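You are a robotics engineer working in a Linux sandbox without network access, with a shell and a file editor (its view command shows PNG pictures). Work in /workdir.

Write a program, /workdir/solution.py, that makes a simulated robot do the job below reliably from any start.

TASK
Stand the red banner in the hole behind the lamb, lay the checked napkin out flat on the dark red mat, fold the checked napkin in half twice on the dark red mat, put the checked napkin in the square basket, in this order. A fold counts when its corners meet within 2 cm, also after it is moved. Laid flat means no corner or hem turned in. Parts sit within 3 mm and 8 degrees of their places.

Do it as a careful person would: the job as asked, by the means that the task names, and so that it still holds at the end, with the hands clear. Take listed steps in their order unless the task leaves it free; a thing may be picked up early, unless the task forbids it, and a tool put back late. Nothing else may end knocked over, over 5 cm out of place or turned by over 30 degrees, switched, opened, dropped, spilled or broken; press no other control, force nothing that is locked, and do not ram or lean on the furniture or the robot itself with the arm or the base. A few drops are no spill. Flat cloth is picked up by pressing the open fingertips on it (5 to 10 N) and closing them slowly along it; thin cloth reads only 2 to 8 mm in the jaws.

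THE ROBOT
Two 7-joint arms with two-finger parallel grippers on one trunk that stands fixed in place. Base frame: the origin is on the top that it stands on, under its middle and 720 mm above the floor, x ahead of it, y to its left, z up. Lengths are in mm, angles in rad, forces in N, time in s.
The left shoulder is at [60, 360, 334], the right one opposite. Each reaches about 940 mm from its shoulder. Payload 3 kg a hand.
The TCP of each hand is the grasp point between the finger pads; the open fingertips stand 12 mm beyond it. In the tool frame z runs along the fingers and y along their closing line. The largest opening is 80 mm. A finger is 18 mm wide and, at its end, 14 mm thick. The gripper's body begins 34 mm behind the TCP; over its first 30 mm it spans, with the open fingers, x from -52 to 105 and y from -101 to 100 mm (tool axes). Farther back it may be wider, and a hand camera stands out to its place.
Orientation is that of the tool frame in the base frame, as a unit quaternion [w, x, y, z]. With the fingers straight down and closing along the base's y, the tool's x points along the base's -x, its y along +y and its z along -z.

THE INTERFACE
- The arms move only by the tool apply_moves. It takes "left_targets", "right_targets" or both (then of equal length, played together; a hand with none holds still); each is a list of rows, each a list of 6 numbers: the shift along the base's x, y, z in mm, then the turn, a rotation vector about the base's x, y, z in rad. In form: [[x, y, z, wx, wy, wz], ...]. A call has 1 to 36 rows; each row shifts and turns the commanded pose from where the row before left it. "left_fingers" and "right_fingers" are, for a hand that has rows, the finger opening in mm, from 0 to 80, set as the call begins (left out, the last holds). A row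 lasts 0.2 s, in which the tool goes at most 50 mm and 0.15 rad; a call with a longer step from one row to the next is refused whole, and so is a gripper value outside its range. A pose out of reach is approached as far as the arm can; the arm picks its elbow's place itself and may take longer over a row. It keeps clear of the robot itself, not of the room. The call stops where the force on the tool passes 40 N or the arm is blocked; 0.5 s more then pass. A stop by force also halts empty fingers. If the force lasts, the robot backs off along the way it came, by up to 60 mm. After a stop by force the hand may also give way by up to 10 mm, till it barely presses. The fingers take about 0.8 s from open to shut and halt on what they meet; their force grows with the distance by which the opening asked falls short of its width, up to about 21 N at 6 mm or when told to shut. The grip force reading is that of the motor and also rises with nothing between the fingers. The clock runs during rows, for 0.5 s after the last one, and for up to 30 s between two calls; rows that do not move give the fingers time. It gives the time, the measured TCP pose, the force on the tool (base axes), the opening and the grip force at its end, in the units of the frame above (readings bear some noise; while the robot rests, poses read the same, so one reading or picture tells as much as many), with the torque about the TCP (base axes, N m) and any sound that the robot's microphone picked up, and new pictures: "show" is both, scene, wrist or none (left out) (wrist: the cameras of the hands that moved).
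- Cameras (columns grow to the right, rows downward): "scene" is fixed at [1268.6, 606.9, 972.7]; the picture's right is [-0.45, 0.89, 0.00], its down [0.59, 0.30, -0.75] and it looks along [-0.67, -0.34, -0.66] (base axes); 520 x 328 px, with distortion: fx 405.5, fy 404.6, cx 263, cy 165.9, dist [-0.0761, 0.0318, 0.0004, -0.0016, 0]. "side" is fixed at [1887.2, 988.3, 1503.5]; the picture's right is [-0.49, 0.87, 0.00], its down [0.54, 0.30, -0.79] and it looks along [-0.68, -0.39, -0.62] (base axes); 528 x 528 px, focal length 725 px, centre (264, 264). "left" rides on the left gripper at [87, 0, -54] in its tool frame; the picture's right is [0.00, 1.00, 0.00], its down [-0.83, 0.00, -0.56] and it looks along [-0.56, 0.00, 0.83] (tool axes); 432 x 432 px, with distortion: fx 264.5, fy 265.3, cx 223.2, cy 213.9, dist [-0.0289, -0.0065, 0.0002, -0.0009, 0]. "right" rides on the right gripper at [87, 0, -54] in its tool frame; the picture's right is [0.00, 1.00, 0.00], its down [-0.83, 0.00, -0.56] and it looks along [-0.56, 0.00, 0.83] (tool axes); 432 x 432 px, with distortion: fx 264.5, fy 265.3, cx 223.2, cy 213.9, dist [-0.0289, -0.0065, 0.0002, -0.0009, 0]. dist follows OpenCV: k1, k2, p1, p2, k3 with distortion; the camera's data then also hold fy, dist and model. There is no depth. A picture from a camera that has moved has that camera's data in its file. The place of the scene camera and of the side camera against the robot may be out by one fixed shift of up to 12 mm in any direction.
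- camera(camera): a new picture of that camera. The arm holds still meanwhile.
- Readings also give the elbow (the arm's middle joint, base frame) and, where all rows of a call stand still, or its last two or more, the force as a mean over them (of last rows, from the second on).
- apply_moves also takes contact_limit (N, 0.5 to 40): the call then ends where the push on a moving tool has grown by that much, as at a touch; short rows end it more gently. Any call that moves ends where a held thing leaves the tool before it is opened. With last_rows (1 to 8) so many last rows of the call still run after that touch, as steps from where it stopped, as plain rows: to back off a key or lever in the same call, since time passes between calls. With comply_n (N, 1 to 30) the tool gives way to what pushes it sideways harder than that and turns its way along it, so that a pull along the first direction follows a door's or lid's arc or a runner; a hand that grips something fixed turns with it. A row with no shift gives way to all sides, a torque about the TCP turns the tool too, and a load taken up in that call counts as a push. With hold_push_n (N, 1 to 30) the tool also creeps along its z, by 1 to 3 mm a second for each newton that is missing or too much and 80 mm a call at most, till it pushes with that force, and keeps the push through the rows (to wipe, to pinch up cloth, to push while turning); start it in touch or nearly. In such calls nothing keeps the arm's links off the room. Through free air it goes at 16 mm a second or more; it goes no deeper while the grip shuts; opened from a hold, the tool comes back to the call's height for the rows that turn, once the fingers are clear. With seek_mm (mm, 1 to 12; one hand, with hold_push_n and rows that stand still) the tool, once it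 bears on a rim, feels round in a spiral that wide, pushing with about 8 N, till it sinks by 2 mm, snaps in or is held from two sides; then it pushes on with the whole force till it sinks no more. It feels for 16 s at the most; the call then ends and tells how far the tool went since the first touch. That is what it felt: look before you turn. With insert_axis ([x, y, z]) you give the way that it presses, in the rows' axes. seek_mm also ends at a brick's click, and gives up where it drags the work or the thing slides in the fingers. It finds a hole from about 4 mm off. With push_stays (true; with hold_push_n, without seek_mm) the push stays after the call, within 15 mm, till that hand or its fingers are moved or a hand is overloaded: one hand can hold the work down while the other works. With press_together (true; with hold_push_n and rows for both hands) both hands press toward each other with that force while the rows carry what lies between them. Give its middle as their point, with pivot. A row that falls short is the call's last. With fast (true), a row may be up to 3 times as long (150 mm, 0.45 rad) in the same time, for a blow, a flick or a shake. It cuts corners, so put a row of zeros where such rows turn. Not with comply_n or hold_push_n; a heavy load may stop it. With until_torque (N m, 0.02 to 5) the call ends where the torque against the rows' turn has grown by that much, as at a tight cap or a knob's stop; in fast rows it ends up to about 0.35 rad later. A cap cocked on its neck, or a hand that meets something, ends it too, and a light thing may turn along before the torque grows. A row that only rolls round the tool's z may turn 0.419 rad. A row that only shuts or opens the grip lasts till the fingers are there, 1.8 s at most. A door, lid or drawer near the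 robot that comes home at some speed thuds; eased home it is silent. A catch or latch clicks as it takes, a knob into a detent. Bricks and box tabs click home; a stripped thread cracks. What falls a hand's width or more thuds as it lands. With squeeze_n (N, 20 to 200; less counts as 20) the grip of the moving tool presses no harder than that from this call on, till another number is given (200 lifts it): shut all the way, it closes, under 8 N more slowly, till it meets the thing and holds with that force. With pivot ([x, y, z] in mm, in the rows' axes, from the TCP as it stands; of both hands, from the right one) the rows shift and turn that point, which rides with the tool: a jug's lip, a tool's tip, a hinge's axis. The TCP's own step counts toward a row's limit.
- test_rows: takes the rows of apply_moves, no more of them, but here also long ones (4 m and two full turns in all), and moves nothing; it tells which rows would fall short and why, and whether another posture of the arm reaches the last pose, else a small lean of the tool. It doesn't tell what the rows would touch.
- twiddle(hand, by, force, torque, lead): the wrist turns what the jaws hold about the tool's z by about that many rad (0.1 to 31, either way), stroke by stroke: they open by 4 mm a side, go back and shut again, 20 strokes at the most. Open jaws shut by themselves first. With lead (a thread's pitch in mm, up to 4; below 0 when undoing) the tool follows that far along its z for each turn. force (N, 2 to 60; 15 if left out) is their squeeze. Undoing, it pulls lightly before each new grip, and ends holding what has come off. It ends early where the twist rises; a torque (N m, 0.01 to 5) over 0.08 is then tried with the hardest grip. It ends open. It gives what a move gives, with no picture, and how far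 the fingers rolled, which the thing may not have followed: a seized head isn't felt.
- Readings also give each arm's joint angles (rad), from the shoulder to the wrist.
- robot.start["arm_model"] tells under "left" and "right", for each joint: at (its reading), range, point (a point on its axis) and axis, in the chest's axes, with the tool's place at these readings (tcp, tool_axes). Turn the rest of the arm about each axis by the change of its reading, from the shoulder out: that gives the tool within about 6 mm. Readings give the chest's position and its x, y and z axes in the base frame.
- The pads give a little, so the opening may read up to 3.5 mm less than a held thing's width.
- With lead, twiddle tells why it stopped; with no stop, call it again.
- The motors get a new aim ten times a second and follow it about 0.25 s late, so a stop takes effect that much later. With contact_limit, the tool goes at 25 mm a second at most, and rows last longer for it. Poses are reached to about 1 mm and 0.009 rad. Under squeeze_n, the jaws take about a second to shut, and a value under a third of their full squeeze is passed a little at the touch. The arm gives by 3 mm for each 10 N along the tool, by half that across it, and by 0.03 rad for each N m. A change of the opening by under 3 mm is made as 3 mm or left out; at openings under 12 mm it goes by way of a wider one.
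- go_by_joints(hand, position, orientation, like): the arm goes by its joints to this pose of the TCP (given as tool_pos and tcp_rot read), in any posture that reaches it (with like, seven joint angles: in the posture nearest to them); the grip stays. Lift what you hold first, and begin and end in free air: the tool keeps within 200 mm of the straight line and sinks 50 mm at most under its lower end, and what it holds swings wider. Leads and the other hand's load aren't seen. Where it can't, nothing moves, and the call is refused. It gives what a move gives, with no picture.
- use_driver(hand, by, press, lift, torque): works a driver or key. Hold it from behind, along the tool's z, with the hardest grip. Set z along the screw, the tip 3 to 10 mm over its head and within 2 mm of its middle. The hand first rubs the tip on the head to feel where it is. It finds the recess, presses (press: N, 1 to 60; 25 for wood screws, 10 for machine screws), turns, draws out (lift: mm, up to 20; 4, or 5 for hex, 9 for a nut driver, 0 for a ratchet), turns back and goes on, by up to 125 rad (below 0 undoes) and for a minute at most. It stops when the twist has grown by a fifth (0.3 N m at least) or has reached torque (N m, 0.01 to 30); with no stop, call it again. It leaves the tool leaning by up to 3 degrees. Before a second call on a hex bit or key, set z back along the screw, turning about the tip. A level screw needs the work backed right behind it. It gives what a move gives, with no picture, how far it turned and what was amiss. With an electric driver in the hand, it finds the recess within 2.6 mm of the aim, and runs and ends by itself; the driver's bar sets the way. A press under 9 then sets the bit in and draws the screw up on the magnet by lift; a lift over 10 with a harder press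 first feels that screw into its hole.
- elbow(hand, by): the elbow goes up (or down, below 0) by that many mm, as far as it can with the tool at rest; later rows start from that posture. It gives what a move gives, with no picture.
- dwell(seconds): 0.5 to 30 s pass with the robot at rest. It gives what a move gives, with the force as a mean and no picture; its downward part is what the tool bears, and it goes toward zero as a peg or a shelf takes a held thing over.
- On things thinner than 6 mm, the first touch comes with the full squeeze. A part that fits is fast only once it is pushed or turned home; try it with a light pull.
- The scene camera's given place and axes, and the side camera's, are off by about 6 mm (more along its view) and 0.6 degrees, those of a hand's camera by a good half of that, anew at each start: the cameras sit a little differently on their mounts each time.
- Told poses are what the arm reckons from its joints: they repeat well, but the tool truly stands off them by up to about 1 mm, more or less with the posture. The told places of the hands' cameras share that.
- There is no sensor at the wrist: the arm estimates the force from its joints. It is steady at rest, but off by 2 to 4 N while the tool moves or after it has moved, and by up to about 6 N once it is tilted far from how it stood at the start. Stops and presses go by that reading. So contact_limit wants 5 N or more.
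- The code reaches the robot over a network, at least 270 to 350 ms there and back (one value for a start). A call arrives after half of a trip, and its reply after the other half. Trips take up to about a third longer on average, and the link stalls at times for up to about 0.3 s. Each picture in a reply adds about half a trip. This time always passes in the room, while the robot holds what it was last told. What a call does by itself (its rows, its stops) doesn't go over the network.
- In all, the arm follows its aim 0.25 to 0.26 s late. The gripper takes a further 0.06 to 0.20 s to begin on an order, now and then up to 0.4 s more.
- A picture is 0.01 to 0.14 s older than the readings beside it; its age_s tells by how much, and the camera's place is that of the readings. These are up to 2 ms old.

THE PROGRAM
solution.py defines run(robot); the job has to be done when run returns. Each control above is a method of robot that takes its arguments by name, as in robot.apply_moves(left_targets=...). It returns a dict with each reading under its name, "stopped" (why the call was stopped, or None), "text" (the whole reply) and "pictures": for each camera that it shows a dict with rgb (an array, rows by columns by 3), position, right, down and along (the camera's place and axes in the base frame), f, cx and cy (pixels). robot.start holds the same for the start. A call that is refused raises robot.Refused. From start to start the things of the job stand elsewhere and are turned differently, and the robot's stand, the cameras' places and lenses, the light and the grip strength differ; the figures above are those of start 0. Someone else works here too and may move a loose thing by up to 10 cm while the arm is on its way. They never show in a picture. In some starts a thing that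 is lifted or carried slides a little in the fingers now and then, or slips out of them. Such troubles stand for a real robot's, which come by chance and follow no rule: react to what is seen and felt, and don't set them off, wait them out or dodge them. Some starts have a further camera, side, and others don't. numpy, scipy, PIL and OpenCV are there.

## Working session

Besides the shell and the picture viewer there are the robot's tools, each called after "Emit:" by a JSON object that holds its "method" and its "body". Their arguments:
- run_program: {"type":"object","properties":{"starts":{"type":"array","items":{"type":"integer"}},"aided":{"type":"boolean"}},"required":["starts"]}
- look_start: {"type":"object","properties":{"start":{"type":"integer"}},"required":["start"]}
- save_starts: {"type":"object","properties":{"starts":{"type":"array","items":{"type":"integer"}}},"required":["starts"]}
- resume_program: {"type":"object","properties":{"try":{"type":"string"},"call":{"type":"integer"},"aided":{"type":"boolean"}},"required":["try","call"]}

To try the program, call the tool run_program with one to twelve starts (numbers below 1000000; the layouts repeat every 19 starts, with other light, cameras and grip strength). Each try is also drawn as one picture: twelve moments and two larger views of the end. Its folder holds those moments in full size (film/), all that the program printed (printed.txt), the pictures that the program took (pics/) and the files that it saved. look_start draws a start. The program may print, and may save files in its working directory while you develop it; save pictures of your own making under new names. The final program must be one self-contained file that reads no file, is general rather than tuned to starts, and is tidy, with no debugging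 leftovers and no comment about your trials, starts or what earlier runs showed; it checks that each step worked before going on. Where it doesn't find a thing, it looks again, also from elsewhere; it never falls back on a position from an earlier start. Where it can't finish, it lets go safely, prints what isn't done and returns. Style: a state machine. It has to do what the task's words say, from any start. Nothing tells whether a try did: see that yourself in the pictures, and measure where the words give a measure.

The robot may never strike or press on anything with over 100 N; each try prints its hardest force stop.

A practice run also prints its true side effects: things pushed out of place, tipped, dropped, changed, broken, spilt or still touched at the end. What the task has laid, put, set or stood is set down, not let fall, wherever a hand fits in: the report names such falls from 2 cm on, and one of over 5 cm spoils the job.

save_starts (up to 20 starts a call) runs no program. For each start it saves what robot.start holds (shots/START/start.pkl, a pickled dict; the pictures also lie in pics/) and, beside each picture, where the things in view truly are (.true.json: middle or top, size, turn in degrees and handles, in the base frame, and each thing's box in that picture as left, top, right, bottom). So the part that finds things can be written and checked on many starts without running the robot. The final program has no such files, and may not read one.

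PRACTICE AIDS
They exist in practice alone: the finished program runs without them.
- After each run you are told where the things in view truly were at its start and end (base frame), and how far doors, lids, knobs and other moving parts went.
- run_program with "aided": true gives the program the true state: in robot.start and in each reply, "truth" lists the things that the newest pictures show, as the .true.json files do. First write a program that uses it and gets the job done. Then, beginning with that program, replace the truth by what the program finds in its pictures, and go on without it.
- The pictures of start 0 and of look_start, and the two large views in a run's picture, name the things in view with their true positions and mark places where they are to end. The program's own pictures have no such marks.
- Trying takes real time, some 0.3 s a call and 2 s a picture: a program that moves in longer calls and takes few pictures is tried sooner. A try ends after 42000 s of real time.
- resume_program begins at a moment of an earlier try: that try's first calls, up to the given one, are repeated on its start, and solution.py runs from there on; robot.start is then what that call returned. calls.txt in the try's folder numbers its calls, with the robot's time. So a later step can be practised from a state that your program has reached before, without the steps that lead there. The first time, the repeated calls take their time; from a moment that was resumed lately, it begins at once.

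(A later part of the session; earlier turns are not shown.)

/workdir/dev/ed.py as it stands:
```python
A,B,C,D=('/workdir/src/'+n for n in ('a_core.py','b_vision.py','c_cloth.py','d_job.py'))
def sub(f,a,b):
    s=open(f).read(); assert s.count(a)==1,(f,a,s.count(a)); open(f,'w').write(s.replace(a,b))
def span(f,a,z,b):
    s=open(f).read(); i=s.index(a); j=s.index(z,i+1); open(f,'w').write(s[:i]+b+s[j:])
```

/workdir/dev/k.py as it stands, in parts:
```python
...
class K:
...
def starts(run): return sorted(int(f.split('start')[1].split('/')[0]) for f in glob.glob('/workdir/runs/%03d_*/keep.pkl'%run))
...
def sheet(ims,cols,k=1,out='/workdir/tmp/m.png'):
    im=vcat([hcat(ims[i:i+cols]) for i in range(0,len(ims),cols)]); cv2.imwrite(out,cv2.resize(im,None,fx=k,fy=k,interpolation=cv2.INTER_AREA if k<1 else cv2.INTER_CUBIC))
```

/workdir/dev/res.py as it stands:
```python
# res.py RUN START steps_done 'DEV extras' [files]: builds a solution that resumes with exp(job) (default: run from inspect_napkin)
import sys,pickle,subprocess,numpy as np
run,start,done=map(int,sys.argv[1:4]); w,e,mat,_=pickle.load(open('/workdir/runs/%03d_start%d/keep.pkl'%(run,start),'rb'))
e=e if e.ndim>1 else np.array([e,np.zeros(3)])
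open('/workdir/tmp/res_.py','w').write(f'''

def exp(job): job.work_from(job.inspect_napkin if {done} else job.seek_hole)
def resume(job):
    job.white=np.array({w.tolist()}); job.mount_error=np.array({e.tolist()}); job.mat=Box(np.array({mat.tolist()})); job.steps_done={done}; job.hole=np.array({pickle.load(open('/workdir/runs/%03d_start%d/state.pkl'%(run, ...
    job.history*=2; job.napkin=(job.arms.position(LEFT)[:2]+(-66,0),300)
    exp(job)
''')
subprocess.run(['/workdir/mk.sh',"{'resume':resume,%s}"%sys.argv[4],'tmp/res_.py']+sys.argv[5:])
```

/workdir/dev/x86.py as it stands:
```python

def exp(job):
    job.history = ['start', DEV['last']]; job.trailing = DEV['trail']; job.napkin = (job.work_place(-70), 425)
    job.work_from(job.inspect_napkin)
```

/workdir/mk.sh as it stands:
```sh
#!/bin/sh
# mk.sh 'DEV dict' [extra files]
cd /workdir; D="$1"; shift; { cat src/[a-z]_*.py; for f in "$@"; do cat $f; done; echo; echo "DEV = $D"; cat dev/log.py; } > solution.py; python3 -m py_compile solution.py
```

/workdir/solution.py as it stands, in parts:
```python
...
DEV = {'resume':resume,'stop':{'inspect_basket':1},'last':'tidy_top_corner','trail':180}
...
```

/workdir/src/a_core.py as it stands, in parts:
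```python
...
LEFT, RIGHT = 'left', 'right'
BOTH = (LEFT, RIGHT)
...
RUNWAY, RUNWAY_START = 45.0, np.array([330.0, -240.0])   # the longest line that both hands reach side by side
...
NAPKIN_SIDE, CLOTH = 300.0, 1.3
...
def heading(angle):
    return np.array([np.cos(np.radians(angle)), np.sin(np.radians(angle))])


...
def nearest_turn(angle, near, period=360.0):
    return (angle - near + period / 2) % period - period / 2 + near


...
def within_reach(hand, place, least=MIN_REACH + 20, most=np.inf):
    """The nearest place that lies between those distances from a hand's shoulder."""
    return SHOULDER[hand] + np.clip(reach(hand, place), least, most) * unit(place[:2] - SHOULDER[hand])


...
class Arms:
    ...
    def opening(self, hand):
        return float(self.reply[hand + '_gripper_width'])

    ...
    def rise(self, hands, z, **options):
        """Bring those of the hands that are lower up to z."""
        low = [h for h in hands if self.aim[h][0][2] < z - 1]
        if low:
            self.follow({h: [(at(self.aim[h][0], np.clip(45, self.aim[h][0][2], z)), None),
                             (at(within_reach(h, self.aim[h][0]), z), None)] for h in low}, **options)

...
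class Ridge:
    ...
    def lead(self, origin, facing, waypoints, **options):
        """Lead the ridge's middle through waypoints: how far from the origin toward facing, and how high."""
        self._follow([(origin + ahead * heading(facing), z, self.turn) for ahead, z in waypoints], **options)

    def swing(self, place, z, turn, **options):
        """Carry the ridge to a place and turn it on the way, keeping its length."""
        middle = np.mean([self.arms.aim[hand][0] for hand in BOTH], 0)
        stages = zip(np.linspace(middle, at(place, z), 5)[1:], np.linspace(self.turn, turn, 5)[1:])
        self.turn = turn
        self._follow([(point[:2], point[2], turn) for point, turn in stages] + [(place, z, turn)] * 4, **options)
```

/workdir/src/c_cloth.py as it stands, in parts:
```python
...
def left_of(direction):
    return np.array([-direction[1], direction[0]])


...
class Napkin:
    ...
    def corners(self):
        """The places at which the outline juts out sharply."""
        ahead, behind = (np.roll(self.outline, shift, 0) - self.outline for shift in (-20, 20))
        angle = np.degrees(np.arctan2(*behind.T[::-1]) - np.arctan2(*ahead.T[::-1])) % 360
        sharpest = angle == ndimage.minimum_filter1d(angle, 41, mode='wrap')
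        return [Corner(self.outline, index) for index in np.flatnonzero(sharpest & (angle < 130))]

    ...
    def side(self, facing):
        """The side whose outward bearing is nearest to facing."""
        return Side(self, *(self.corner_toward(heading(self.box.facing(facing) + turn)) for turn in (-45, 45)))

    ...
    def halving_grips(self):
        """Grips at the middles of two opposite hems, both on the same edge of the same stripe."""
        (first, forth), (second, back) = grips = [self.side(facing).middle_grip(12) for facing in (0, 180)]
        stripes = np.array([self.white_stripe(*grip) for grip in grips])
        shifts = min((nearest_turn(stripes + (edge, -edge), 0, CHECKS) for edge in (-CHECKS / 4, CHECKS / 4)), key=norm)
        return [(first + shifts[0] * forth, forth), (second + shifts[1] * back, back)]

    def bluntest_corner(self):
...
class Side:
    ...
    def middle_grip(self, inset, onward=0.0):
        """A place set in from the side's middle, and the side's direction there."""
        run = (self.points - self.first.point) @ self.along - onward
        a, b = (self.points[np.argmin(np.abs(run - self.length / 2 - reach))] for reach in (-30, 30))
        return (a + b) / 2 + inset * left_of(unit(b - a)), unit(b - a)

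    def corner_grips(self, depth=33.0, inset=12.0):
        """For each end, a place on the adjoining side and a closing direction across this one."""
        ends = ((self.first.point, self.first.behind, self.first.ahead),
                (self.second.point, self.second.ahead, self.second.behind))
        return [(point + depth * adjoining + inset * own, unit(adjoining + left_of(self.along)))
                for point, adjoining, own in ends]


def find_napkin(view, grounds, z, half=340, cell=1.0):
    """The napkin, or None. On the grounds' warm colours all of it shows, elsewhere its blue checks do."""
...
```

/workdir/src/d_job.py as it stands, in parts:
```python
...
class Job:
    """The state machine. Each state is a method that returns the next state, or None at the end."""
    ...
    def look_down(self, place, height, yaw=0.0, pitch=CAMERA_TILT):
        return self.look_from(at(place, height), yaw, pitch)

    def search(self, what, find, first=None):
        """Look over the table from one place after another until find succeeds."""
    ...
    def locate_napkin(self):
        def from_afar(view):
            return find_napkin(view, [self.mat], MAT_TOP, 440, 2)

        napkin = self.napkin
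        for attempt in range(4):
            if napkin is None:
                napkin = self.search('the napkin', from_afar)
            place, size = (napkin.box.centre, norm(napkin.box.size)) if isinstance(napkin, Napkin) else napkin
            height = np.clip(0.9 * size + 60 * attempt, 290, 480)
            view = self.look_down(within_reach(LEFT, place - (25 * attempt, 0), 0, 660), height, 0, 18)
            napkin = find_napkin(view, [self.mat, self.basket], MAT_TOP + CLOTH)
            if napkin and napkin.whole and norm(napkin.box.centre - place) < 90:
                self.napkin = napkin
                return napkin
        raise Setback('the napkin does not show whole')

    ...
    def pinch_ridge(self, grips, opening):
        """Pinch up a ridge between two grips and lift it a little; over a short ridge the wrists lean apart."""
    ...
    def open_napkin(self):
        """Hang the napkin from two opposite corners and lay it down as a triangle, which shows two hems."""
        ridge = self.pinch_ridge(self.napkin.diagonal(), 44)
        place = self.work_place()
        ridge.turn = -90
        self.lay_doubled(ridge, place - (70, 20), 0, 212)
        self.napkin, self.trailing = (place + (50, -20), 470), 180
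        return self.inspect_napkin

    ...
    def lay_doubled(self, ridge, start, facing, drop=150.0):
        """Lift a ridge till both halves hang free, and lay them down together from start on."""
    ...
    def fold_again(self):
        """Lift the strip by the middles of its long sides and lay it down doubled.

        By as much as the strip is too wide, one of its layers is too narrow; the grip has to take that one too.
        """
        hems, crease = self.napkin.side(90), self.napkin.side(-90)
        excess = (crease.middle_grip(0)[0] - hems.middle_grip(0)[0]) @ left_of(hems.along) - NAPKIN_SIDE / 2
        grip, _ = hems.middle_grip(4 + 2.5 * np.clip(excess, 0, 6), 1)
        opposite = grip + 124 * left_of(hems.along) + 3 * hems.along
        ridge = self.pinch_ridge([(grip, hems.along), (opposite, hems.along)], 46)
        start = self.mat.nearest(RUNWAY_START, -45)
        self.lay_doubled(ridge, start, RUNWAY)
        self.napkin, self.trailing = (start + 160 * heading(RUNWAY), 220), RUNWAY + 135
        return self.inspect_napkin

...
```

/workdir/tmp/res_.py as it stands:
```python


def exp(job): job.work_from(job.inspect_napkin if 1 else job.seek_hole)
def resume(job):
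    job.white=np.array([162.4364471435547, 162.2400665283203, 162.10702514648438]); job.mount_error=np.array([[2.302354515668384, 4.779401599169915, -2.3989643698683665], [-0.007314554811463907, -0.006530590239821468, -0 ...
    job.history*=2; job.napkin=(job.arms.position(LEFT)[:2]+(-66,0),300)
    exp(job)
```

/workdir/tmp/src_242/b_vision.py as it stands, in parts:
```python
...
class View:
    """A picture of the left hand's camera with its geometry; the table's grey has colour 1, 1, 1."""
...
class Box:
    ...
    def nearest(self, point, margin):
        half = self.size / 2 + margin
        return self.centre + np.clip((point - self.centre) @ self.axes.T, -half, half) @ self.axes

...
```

View /workdir/tmp/m.png

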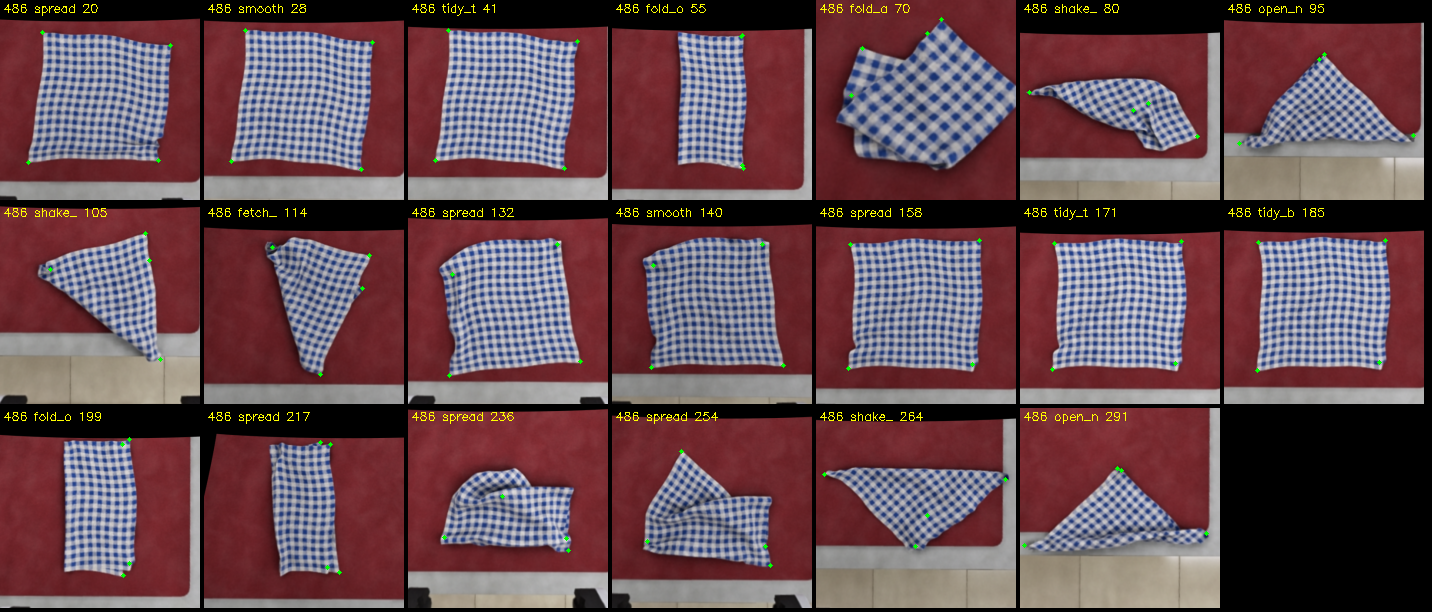

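```bash
cd /workdir && cat > dev/e60.py <<'EOF'
from ed import *
sub(D,'place - (70, 20), 0, 212)','place - (155, 20), 0, 212)')
sub(D,'''            view = self.look_down(within_reach(LEFT, place - (25 * attempt, 0), 0, 660), height, 0, 18)
''','''            over = within_reach(LEFT, place - (25 * attempt, 0), 0, min(660, 1080 - height))
            view = self.look_down(over, height, 0, 18)
''')
EOF
cd dev && PYTHONPATH=. python3 e60.py; cd ..; cat > dev/x87.py <<'EOF'

def _ld(self, ridge, start, facing, drop=150.0):
    self.arms.rise(BOTH, 100, step=18)
    self.arms.rise(BOTH, drop + 20, step=18)
    ridge.swing(start, drop + 20, nearest_turn(facing + 90, -45, 180), step=20)
    descent = drop * np.array([(0.07, 1.03), (0.47, 0.88), (0.8, 0.67), (1.1, 0.39)])
    for d in descent[1:]: ridge.lead(start, facing, [d], step=14)
    raise Stop
Job.lay_doubled = _ld
EOF
python3 dev/res.py 249 486 2 "'stop':{'inspect_basket':1},'last':'fold_once','trail':90,'pics':['fold_again']" dev/x86.py dev/x87.py; sed -n '122,126p' runs/249_start486/calls.txt; grep -E '^  #5[2-6] ' runs/249_start486/log.txt | cut -c1-40
```

```text
122 379.3 s apply_moves
123 381.8 s apply_moves
124 388.4 s apply_moves
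125 391.6 s apply_moves
126 396.5 s apply_moves
  #52 t379 l [329.1, -135.2, 22.6] F[1, 
  #53 t382 l [328.9, -134.9, 199.4] F[-1
  #54 t388 r [520.6, -480.6, 298.8] F[-1
  #55 t392 l [531.1, -45.3, 290.6] F[0, 
  #56 t396 l [472.2, 6.3, 199.5] F[1, 0,
```

Emit:
{"method": "resume_program", "body": {"try": "249_start486", "call": 123, "aided": true}}

```text
start 486: the program ran to its end; ended at 432 s after 14 calls; force stops 0; side effects: checked napkin is still touched; picture: runs/250_start486/film.png
truly, at the start (base frame, mm): plaster lamb middle [214.0, 226.0, 40.0], turned 154.0 degrees; easter banner middle [355.0, 222.0, 73.0], turned -94.0 degrees; checked napkin middle [599.0, 322.0, 11.0], its own corners [[504.0, 440.0, 1.0], [507.0, 224.0, 1.0], [690.0, 192.0, 1.0], [683.0, 427.0, 1.0]], 48% lying open; dark red mat top [414.0, -150.0, 4.0], turned -90.0 degrees; square basket top [361.0, 413.0, 5.0], turned -90.0 degrees; square basket middle [361.0, 413.0, 15.0], turned -90.0 degrees; dark red mat middle [414.0, -150.0, 2.0], turned -90.0 degrees; white egg middle [546.0, 742.0, 71.0], turned 0.0 degrees; dye bowl middle [290.0, 750.0, 80.0], turned 0.0 degrees; white egg middle [494.0, 794.0, 71.0], turned 0.0 degrees; banner block middle [357.0, 249.0, 12.0], turned -94.0 degrees; boiled egg tray middle [520.0, 820.0, 50.0], turned 90.0 degrees; white egg middle [546.0, 846.0, 71.0], turned 0.0 degrees
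truly, at the end (base frame, mm): plaster lamb middle [214.0, 226.0, 40.0], turned 154.0 degrees; easter banner middle [275.0, 189.0, 71.0], turned -40.0 degrees; checked napkin middle [441.0, -190.0, 22.0], its own corners [[400.0, -235.0, 12.0], [348.0, -165.0, 5.0], [327.0, -164.0, 5.0], [396.0, -260.0, 5.0]], 28% lying open; dark red mat top [414.0, -150.0, 4.0], turned -90.0 degrees; square basket top [361.0, 413.0, 5.0], turned -90.0 degrees; dark red mat middle [414.0, -150.0, 2.0], turned -90.0 degrees; banner block middle [357.0, 249.0, 12.0], turned -94.0 degrees; folded t-shirt middle [376.0, -582.0, 31.0], turned -89.0 degrees; small t-shirt middle [369.0, -584.0, 52.0], its own corners (two of the hem, then the upper outer ends) [[479.0, -559.0, 55.0], [476.0, -634.0, 49.0], [397.0, -651.0, 51.0], [400.0, -521.0, 52.0]], the middle of its top edge [480.0, -582.0, 51.0], 29% lying open; folded t-shirt middle [387.0, -589.0, 10.0], turned -91.0 degrees
[0.52/5,8] fold t=431 real 83
```

```bash
cd /workdir; sed -n '/== fold_again/,$p' runs/250_start486/log.txt | sed 's/ j[-0-9.]*//g; s/^ *//; s/ F\[[^]]*\]//g' | grep -E '^#|nap' | cut -c1-100 | sed -n '4,22p'; ls runs/250_start486/pics | grep png | tail -8 | tr '\n' ' '; cd dev; python3 - <<'EOF'
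from k import *
import json
fs=sorted(glob.glob('/workdir/runs/250_start486/pics/*scene.png'))[-8:]
ims=[]
for f in fs:
    im=cv2.imread(f); ims.append(cv2.resize(im[60:190,90:260],None,fx=2,fy=2,interpolation=cv2.INTER_CUBIC))
for f in sorted(glob.glob('/workdir/runs/250_start486/pics/*left.png'))[-7:-3]: ims.append(cv2.resize(cv2.imread(f),(340,340)))
sheet(ims,4)
EOF
```

```text
#6 t408 l [472.5, 7.1, 20.3] w46.0 | r [469.4, -115.6, 21.2] w46.0 
nap 625,10,5 618,8,9 321,8,8 322,4,5 top19 open0.52 d01,23,03,12,02,13=[8, 5, 303, 297, 304, 296]
#7 t412 l [472.5, 6.8, 20.3] w1.9 | r [469.3, -115.6, 20.4] w2.3 
nap 625,-14,5 600,-5,8 344,9,7 327,-3,5 top37 open0.45 d01,23,03,12,02,13=[27, 21, 298, 256, 282, 27
#8 t414 l [472.5, 6.8, 33.8] w1.9 | r [468.8, -116.1, 34.3] w1.9 
nap 623,-18,5 600,-9,8 344,3,7 329,-8,5 top35 open0.46 d01,23,03,12,02,13=[25, 19, 294, 256, 280, 27
#9 t416 l [472.0, 6.7, 100.0] w1.9 | r [468.8, -116.1, 100.5] w1.9 
nap 591,-30,5 569,-12,7 376,-4,5 361,-26,5 top99 open0.36 d01,23,03,12,02,13=[28, 27, 230, 193, 217,
#10 t418 l [472.3, 6.9, 170.1] w1.9 | r [469.1, -116.5, 169.9] w1.9 
nap 540,-83,5 490,-18,25 462,-17,27 426,-109,5 top169 open0.17 d01,23,03,12,02,13=[84, 101, 117, 28,
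#11 t424 l [285.7, -196.9, 170.2] w1.9 | r [374.1, -284.5, 169.7] w1.9 
nap H c0=420,-228,5 c1=314,-199,25 top169 3-0 (-76,-41,0) 2-1 (-22,-20,1)
#12 t426 l [335.7, -147.2, 132.3] w1.9 | r [423.9, -234.6, 132.4] w1.9 
nap H c0=418,-224,5 c1=337,-178,5 top131 3-0 (-62,-36,0) 2-1 (-27,-14,0)
#13 t429 l [370.0, -111.9, 101.2] w1.9 | r [459.3, -199.4, 101.0] w1.9 
nap H c0=412,-222,5 c1=344,-172,5 top100 3-0 (-38,-34,0) 2-1 (-27,-4,1)
#14 t431 l [401.6, -80.3, 58.6] w1.9 | r [491.5, -167.0, 58.9] w1.9 
nap H c0=400,-235,12 c1=348,-165,5 top58 3-0 (-4,-25,-7) 2-1 (-21,1,0)
176_right.png 176_scene.png 177_left.png 177_right.png 177_scene.png 178_left.png 178_right.png 178_scene.png 
```

View /workdir/tmp/m.png

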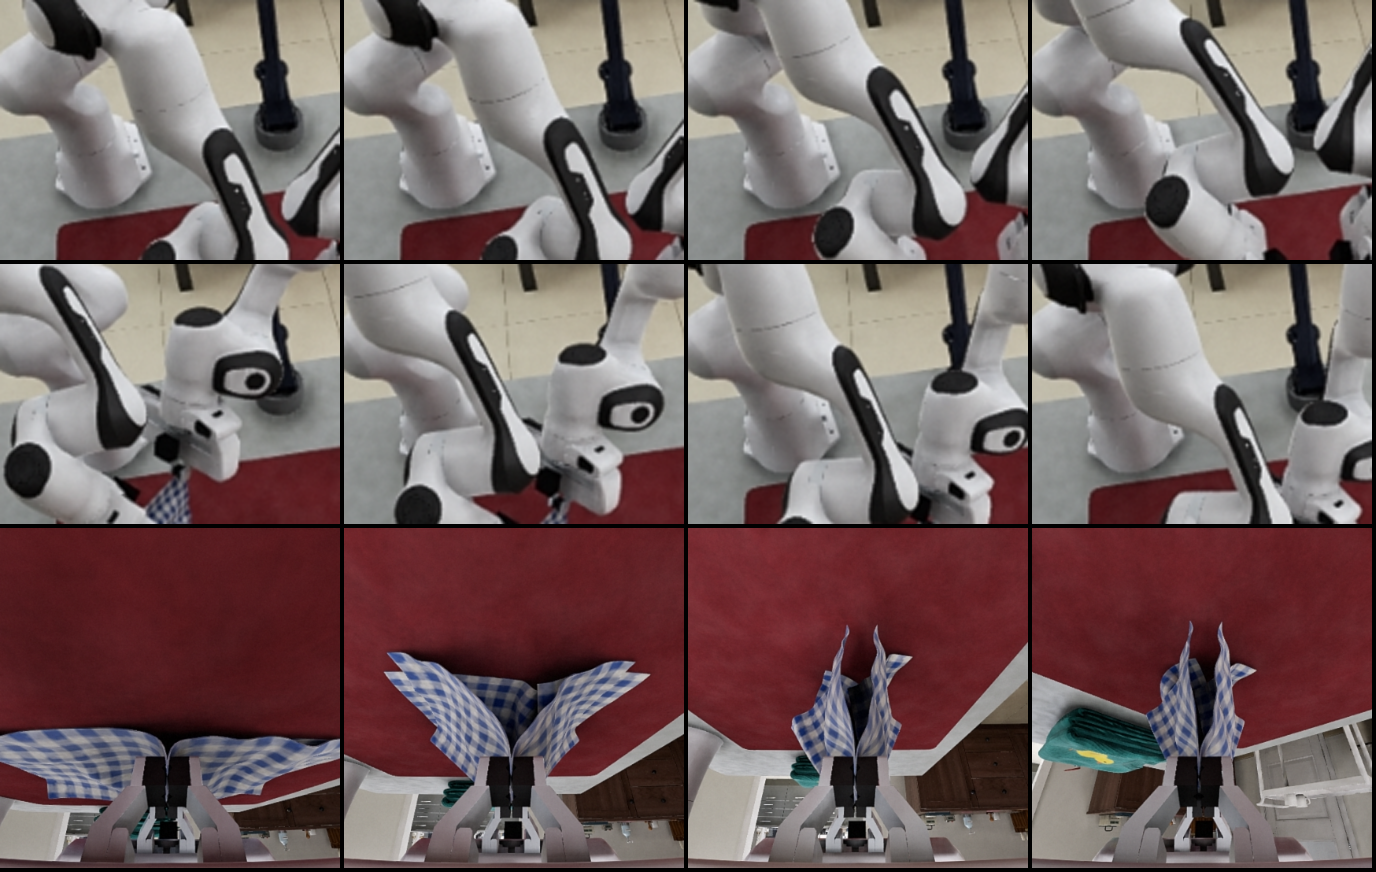

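```bash
cd /workdir/dev; cat > mw2.py <<'EOF'
from k import *
import re
R=[]
def bulge(s): return -(s.middle_grip(0)[0]-s.first.point)@left_of(s.along)
for run in map(int,sys.argv[1:]):
  for s in starts(run):
    k=K(run,s); L=open('/workdir/runs/%03d_start%d/log.txt'%(run,s)).read()
    for m in re.finditer(r'== fold_again after call (\d+)',L):
        nap=lambda n: find_napkin(View([q for c,st,q in k.keep if c<=n][-1],k.white,k.err),[k.mat],5.3)
        N=nap(int(m[1])); F=nap(int(re.findall(r'== fold_once after call (\d+)',L[:m.end()])[-1]))
        a,b=(N.side(f).middle_grip(0)[0] for f in (90,-90)); w=abs((a-b)@left_of(N.side(90).along))
        Q=re.search(r'nap (\S+)',L[m.end():]); R.append((round(bulge(N.side(90)),1),round(bulge(N.side(-90)),1),round(w,1),round(bulge(F.side(90))),round(bulge(F.side(-90))),Q and Q[1],'%d:%d'%(run,s)))
R.sort(); print(len(R),np.percentile([r[:5] for r in R],(0,10,50,90),axis=0))
print(R[-10:])
EOF
keep=1 python3 mw2.py 179 182 208 218 222 223 233 242 245 249 | sed 's/np.float64//g'; cd ..; cat > dev/x88.py <<'EOF'

def _fa(self):
    hems = self.napkin.side(90)
    grip, _ = hems.middle_grip(DEV['inset'], 1)
    opposite = grip + 124 * left_of(hems.along) + 3 * hems.along
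    ridge = self.pinch_ridge([(grip, hems.along), (opposite, hems.along)], 46); print([self.arms.opening(h) for h in BOTH])
    start = self.mat.nearest(RUNWAY_START, -45)
    self.lay_doubled(ridge, start, RUNWAY)
    self.napkin, self.trailing = (start + 160 * heading(RUNWAY), 220), RUNWAY + 135
    return self.inspect_napkin
_fa.__name__ = 'fold_again'; Job.fold_again = _fa
EOF
python3 dev/res.py 249 486 2 "'stop':{'nip_corners':1,'shake_out_napkin':1},'last':'fold_once','trail':90,'inset':16" dev/x86.py dev/x88.py
```

```text
106 [[  0.6  -6.2 148.9 -12.   -8. ]
 [  1.9  -5.1 149.4 -10.    4. ]
 [  3.5  -4.2 150.   -9.    5. ]
 [  4.6  -3.  150.6  -7.    6. ]]
[((4.7), (-4.5), (150.5), -9, 4, 'Q22', '179:368'), ((4.7), (-4.5), (151.1), -7, 5, 'Q20', '233:452'), ((4.8), (-5.6), (151.1), -7, 6, 'Q17', '245:482'), ((4.9), (-4.7), (150.5), -9, 6, 'Q28', '182:398'), ((5.1), (-5.0), (149.4), -8, 5, 'Q18', '242:468'), ((5.2), (-5.4), (149.4), -9, 7, 'Q23', '208:411'), ((5.5), (-5.2), (152.8), 8, -5, 'H', '182:393'), ((5.5), (-5.1), (152.1), 3, -4, 'H', '249:486'), ((6.5), (-6.2), (149.9), -8, 8, 'Q20', '233:451'), ((8.9), (-4.7), (152.9), 6, -8, 'H', '245:486')]
```

Emit:
{"method": "resume_program", "body": {"try": "249_start486", "call": 123, "aided": true}}

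```text
start 486: the program ran to its end; ended at 446 s after 17 calls; force stops 0; side effects: none; picture: runs/251_start486/film.png
truly, at the start (base frame, mm): plaster lamb middle [214.0, 226.0, 40.0], turned 154.0 degrees; easter banner middle [355.0, 222.0, 73.0], turned -94.0 degrees; checked napkin middle [599.0, 322.0, 11.0], its own corners [[504.0, 440.0, 1.0], [507.0, 224.0, 1.0], [690.0, 192.0, 1.0], [683.0, 427.0, 1.0]], 48% lying open; dark red mat top [414.0, -150.0, 4.0], turned -90.0 degrees; square basket top [361.0, 413.0, 5.0], turned -90.0 degrees; square basket middle [361.0, 413.0, 15.0], turned -90.0 degrees; dark red mat middle [414.0, -150.0, 2.0], turned -90.0 degrees; white egg middle [546.0, 742.0, 71.0], turned 0.0 degrees; dye bowl middle [290.0, 750.0, 80.0], turned 0.0 degrees; white egg middle [494.0, 794.0, 71.0], turned 0.0 degrees; banner block middle [357.0, 249.0, 12.0], turned -94.0 degrees; boiled egg tray middle [520.0, 820.0, 50.0], turned 90.0 degrees; white egg middle [546.0, 846.0, 71.0], turned 0.0 degrees
truly, at the end (base frame, mm): plaster lamb middle [214.0, 226.0, 40.0], turned 154.0 degrees; easter banner middle [275.0, 189.0, 71.0], turned -40.0 degrees; checked napkin middle [470.0, -133.0, 10.0], its own corners [[373.0, -160.0, 7.0], [377.0, -137.0, 5.0], [363.0, -138.0, 5.0], [378.0, -171.0, 8.0]], 28% lying open; dark red mat top [414.0, -150.0, 4.0], turned -90.0 degrees; square basket top [361.0, 413.0, 5.0], turned -90.0 degrees; dark red mat middle [414.0, -150.0, 2.0], turned -90.0 degrees; small t-shirt middle [369.0, -584.0, 52.0], its own corners (two of the hem, then the upper outer ends) [[479.0, -559.0, 55.0], [476.0, -634.0, 49.0], [397.0, -651.0, 51.0], [400.0, -521.0,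 52.0]], the middle of its top edge [480.0, -582.0, 51.0], 29% lying open; folded t-shirt middle [376.0, -582.0, 31.0], turned -89.0 degrees; folded t-shirt middle [387.0, -589.0, 10.0], turned -91.0 degrees
[1.9, 2.7]
[0.52/5,8] fold Ur [0.28/36(-4,-11,1)(8,23,-2)(19,13,-2)] t=446 real 111
```

```bash
cd /workdir && cat > dev/e61.py <<'EOF'
from ed import *
sub(C,'''        """Grips at the middles of two opposite hems, both on the same edge of the same stripe."""
''','''        """Grips at the middles of two opposite hems, both on the same edge of the same stripe.

        If the cloth bows to the left they move that way, so that the left half does not hide the other one's hem.
        """
''')
sub(C,'''        return [(first + shifts[0] * forth, forth), (second + shifts[1] * back, back)]
''','''        bias = np.interp(self.side(90).bulge() - self.side(-90).bulge(), (-8, 8), (0, 5.5))
        return [(first + (shifts[0] + bias) * forth, forth), (second + (shifts[1] - bias) * back, back)]
''')
sub(C,'''    def corner_grips(self''','''    def bulge(self):
        """How far the side's middle lies outside the line between its corners."""
        return (self.first.point - self.middle_grip(0)[0]) @ left_of(self.along)

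    def corner_grips(self''')
sub(D,'''        excess = (crease.middle_grip(0)[0] - hems.middle_grip(0)[0]) @ left_of(hems.along) - NAPKIN_SIDE / 2
        grip, _ = hems.middle_grip(4 + 2.5 * np.clip(excess, 0, 6), 1)
''','''        width = (crease.middle_grip(0)[0] - hems.middle_grip(0)[0]) @ left_of(hems.along)
        grip, _ = hems.middle_grip(np.interp(width - NAPKIN_SIDE / 2, (1, 2), (4, 14)), 1)
''')
EOF
cd dev && PYTHONPATH=. python3 e61.py; cd ..; python3 dev/res.py 249 486 1 "'stop':{'inspect_basket':1,'shake_out_napkin':1},'last':'tidy_top_corner','trail':180,'inset':4" dev/x86.py dev/x88.py
```

```text
(no output)
```

Emit:
{"method": "resume_program", "body": {"try": "249_start486", "call": 109, "aided": true}}

```text
start 486: the program ran to its end; ended at 451 s after 32 calls; force stops 0; side effects: none; picture: runs/252_start486/film.png
truly, at the start (base frame, mm): plaster lamb middle [214.0, 226.0, 40.0], turned 154.0 degrees; easter banner middle [355.0, 222.0, 73.0], turned -94.0 degrees; checked napkin middle [599.0, 322.0, 11.0], its own corners [[504.0, 440.0, 1.0], [507.0, 224.0, 1.0], [690.0, 192.0, 1.0], [683.0, 427.0, 1.0]], 48% lying open; dark red mat top [414.0, -150.0, 4.0], turned -90.0 degrees; square basket top [361.0, 413.0, 5.0], turned -90.0 degrees; square basket middle [361.0, 413.0, 15.0], turned -90.0 degrees; dark red mat middle [414.0, -150.0, 2.0], turned -90.0 degrees; white egg middle [546.0, 742.0, 71.0], turned 0.0 degrees; dye bowl middle [290.0, 750.0, 80.0], turned 0.0 degrees; white egg middle [494.0, 794.0, 71.0], turned 0.0 degrees; banner block middle [357.0, 249.0, 12.0], turned -94.0 degrees; boiled egg tray middle [520.0, 820.0, 50.0], turned 90.0 degrees; white egg middle [546.0, 846.0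, 71.0], turned 0.0 degrees
truly, at the end (base frame, mm): plaster lamb middle [214.0, 226.0, 40.0], turned 154.0 degrees; easter banner middle [275.0, 189.0, 71.0], turned -40.0 degrees; checked napkin middle [459.0, -160.0, 12.0], its own corners [[424.0, -196.0, 5.0], [367.0, -91.0, 5.0], [353.0, -150.0, 5.0], [433.0, -290.0, 9.0]], 33% lying open; dark red mat top [414.0, -150.0, 4.0], turned -90.0 degrees; square basket top [361.0, 413.0, 5.0], turned -90.0 degrees; dark red mat middle [414.0, -150.0, 2.0], turned -90.0 degrees; small t-shirt middle [369.0, -584.0, 52.0], its own corners (two of the hem, then the upper outer ends) [[479.0, -559.0, 55.0], [476.0, -634.0, 49.0], [397.0, -651.0, 51.0], [400.0, -521.0, 52.0]], the middle of its top edge [480.0, -582.0, 51.0], 29% lying open; folded t-shirt middle [376.0, -582.0, 31.0], turned -89.0 degrees; folded t-shirt middle [387.0, -589.0, 10.0], turned -91.0 degrees
[1.9, 1.9]
[1.00] fold [0.52/16,19] fold Ur [0.33(-60,-73,4)(-18,83,0)(34,115,0)] t=451 real 197
```

```bash
cd /workdir; ls; ls src dev | head -150; cat dev/e61.py; wc -l src/*.py
```

```text
__pycache__
dev
mk.sh
pics
runs
shots
solution.py
src
start0
tmp
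dev:
al.py
all2.py
az.py
b2.py
base.py
bias.py
bias2.py
bl.py
bx.py
c2.py
c3.py
cam.py
cc.py
cs.py
cu.py
cu2.py
cv.py
cz.py
e1.py
e10.py
e11.py
e12.py
e13.py
e14.py
e15.py
e16.py
e17.py
e18.py
e19.py
e2.py
e20.py
e21.py
e22.py
e23.py
e24.py
e25.py
e26.py
e27.py
e28.py
e29.py
e3.py
e30.py
e31.py
e32.py
e33.py
e34.py
e35.py
e36.py
e37.py
e38.py
e39.py
e4.py
e40.py
e41.py
e42.py
e43.py
e44.py
e45.py
e46.py
e47.py
e48.py
e49.py
e5.py
e50.py
e51.py
e52.py
e53.py
e54.py
e55.py
e56.py
e57.py
e58.py
e59.py
e6.py
e60.py
e61.py
e7.py
e8.py
e9.py
ed.py
ev.py
f1.py
f2.py
film.py
fl.py
fm.py
fs.py
fv.py
fz.py
gv.py
hf.py
hv.py
iv.py
ivs.sh
jj.py
k.py
kin.py
l2.sh
lg.sh
lib.py
ln.py
log.py
lr.py
lr2.py
ls.py
m71.py
m72.py
m78.py
mont.py
mw.py
mw2.py
nips.py
np.py
nv.py
pf.py
pg.py
ph.py
ph2.py
pk.py
pp.py
pz.py
qg.py
qv.py
res.py
rp.py
rv.py
sc.py
seq.py
sets.py
sg.py
st.py
summ.py
sv.py
t1.py
t10.py
t11.py
t12.py
t13.py
t14.py
t15.py
t16.py
t17.py
t18.py
t2.py
t3.py
t4.py
t5.py
t6.py
t7.py
from ed import *
sub(C,'''        """Grips at the middles of two opposite hems, both on the same edge of the same stripe."""
''','''        """Grips at the middles of two opposite hems, both on the same edge of the same stripe.

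        If the cloth bows to the left they move that way, so that the left half does not hide the other one's hem.
        """
''')
sub(C,'''        return [(first + shifts[0] * forth, forth), (second + shifts[1] * back, back)]
''','''        bias = np.interp(self.side(90).bulge() - self.side(-90).bulge(), (-8, 8), (0, 5.5))
        return [(first + (shifts[0] + bias) * forth, forth), (second + (shifts[1] - bias) * back, back)]
''')
sub(C,'''    def corner_grips(self''','''    def bulge(self):
        """How far the side's middle lies outside the line between its corners."""
        return (self.first.point - self.middle_grip(0)[0]) @ left_of(self.along)

    def corner_grips(self''')
sub(D,'''        excess = (crease.middle_grip(0)[0] - hems.middle_grip(0)[0]) @ left_of(hems.along) - NAPKIN_SIDE / 2
        grip, _ = hems.middle_grip(4 + 2.5 * np.clip(excess, 0, 6), 1)
''','''        width = (crease.middle_grip(0)[0] - hems.middle_grip(0)[0]) @ left_of(hems.along)
        grip, _ = hems.middle_grip(np.interp(width - NAPKIN_SIDE / 2, (1, 2), (4, 14)), 1)
''')
  270 src/a_core.py
  352 src/b_vision.py
  192 src/c_cloth.py
  680 src/d_job.py
 1494 total
```

```bash
cd /workdir; grep -n "bias\|bulge" src/*.py; cat mk.sh; diff -r tmp/src_242 src | head -300
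```

```text
src/c_cloth.py:118:        bias = np.interp(self.side(90).bulge() - self.side(-90).bulge(), (-8, 8), (0, 5.5))
src/c_cloth.py:119:        return [(first + (shifts[0] + bias) * forth, forth), (second + (shifts[1] - bias) * back, back)]
src/c_cloth.py:168:    def bulge(self):
#!/bin/sh
# mk.sh 'DEV dict' [extra files]
cd /workdir; D="$1"; shift; { cat src/[a-z]_*.py; for f in "$@"; do cat $f; done; echo; echo "DEV = $D"; cat dev/log.py; } > solution.py; python3 -m py_compile solution.py
diff -r tmp/src_242/a_core.py src/a_core.py
267,268c267,268
<         middle = np.mean([self.arms.aim[hand][0][:2] for hand in BOTH], 0)
<         stages = zip(np.linspace(middle, place, 5)[1:], np.linspace(self.turn, turn, 5)[1:])
---
>         middle = np.mean([self.arms.aim[hand][0] for hand in BOTH], 0)
>         stages = zip(np.linspace(middle, at(place, z), 5)[1:], np.linspace(self.turn, turn, 5)[1:])
270c270
<         self._follow([(point, z, turn) for point, turn in stages] + [(place, z, turn)] * 4, **options)
---
>         self._follow([(point[:2], point[2], turn) for point, turn in stages] + [(place, z, turn)] * 4, **options)
diff -r tmp/src_242/c_cloth.py src/c_cloth.py
39c39
<     """The napkin's outline from above: anticlockwise points, a millimetre apart."""
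---
>     """The napkin's outline from above, taken to lie at one level: anticlockwise points, a millimetre apart."""
41,42c41,42
<     def __init__(self, view, outline, whole):
<         self.view, self.whole = view, whole
---
>     def __init__(self, view, level, outline, whole):
>         self.view, self.level, self.whole = view, level, whole
65a66,74
>     def tip_height(self, other, course):
>         """The height of the foremost point along course: where the sight lines of two outlines cross."""
>         lines = []
>         for napkin in (self, other):
>             eye, tip = napkin.view.origin, (napkin.outline @ heading(course)).max()
>             slope = (tip - eye[:2] @ heading(course)) / (eye[2] - napkin.level)
>             lines.append((tip + slope * napkin.level, slope))
>         return np.divide(*np.subtract(*lines))
> 
102c111,114
<         """Grips at the middles of two opposite hems, both on the same edge of the same stripe."""
---
>         """Grips at the middles of two opposite hems, both on the same edge of the same stripe.
> 
>         If the cloth bows to the left they move that way, so that the left half does not hide the other one's hem.
>         """
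106c118,119
<         return [(first + shifts[0] * forth, forth), (second + shifts[1] * back, back)]
---
>         bias = np.interp(self.side(90).bulge() - self.side(-90).bulge(), (-8, 8), (0, 5.5))
>         return [(first + (shifts[0] + bias) * forth, forth), (second + (shifts[1] - bias) * back, back)]
154a168,171
>     def bulge(self):
>         """How far the side's middle lies outside the line between its corners."""
>         return (self.first.point - self.middle_grip(0)[0]) @ left_of(self.along)
> 
174c191
<             return Napkin(view, outline, whole=bool(plan.seen[rim].all()))
---
>             return Napkin(view, z, outline, whole=bool(plan.seen[rim].all()))
diff -r tmp/src_242/d_job.py src/d_job.py
11,12c11,13
<     VISITS = {'survey': 3, 'inspect_napkin': 16, 'check_corners': 16, 'nip_corners': 8, 'inspect_basket': 12,
<               'check_basket': 10}
---
>     VISITS = {'survey': 3, 'inspect_napkin': 32, 'spread_napkin': 9, 'check_corners': 24, 'nip_corners': 16,
>               'pat_corners': 10, 'inspect_basket': 14, 'bring_basket': 10, 'return_basket': 10, 'check_basket': 14}
>     GAP_LIMITS = (13, 15, 17, 18, np.inf)     # for the corners, after so many touch-ups
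22c23
<         self.steps_done = 0
---
>         self.steps_done = self.touch_ups = 0
242c243,244
<             view = self.look_down(within_reach(LEFT, place - (25 * attempt, 0), 0, 660), height, 0, 18)
---
>             over = within_reach(LEFT, place - (25 * attempt, 0), 0, min(660, 1080 - height))
>             view = self.look_down(over, height, 0, 18)
418c420
<         self.lay_doubled(ridge, place - (70, 20), 0, 212)
---
>         self.lay_doubled(ridge, place - (155, 20), 0, 212)
426c428
<         ridge.turn, facing = (-90, 0) if nearest_turn(hem.facing - ridge.turn, 0) > 0 else (0, -90)
---
>         turn, facing = (-90, 0) if nearest_turn(hem.facing - ridge.turn, 0) > 0 else (0, -90)
428c430,431
<         ridge.lead(place, facing, [(-30, 200), (-170, 310), (-170, 310)], step=25)
---
>         ridge.swing(place - 30 * heading(facing), 200, turn, step=25)
>         ridge.lead(place, facing, [(-170, 310), (-170, 310)], step=25)
493,495c496,502
<         """Lift the strip by the middles of its long sides and lay it down doubled."""
<         hems = self.napkin.side(90)
<         grip, _ = hems.middle_grip(4, 1)
---
>         """Lift the strip by the middles of its long sides and lay it down doubled.
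> 
>         By as much as the strip is too wide, one of its layers is too narrow; the grip has to take that one too.
>         """
>         hems, crease = self.napkin.side(90), self.napkin.side(-90)
>         width = (crease.middle_grip(0)[0] - hems.middle_grip(0)[0]) @ left_of(hems.along)
>         grip, _ = hems.middle_grip(np.interp(width - NAPKIN_SIDE / 2, (1, 2), (4, 14)), 1)
536a544,551
>     def pat_corners(self):
>         """Bend the tips that stand up down onto the others with the shut fingers."""
>         close, course = self.look_at_corners()
>         place = close.nose(course, 14)[0] + 9 * heading(course)
>         self.press({LEFT: (place, tool(course + 180, 5))}, 0, self.ground(place) + 3 * CLOTH, 0)
>         self.arms.rise([LEFT], 70, step=15)
>         return self.check_corners
> 
542,544c557,562
<             self.gap = float(close.corner_gap(course))
<             if self.gap > (0.65, 0.65, 0.9, np.inf)[self.history[-6:].count('nip_corners')] * CORNERS_MEET:
<                 return self.nip_corners
---
>             raised = close.tip_height(self.napkin, course) - close.level
>             self.gap = float(max(close.corner_gap(course), raised))
>             if self.gap > self.GAP_LIMITS[self.touch_ups]:
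>                 self.touch_ups += 1
>                 return self.pat_corners if raised > self.GAP_LIMITS[0] else self.nip_corners
>         self.touch_ups = 0
613c631
<         left = self.gather_corners(10.5)
---
>         left = self.gather_corners(10)
```

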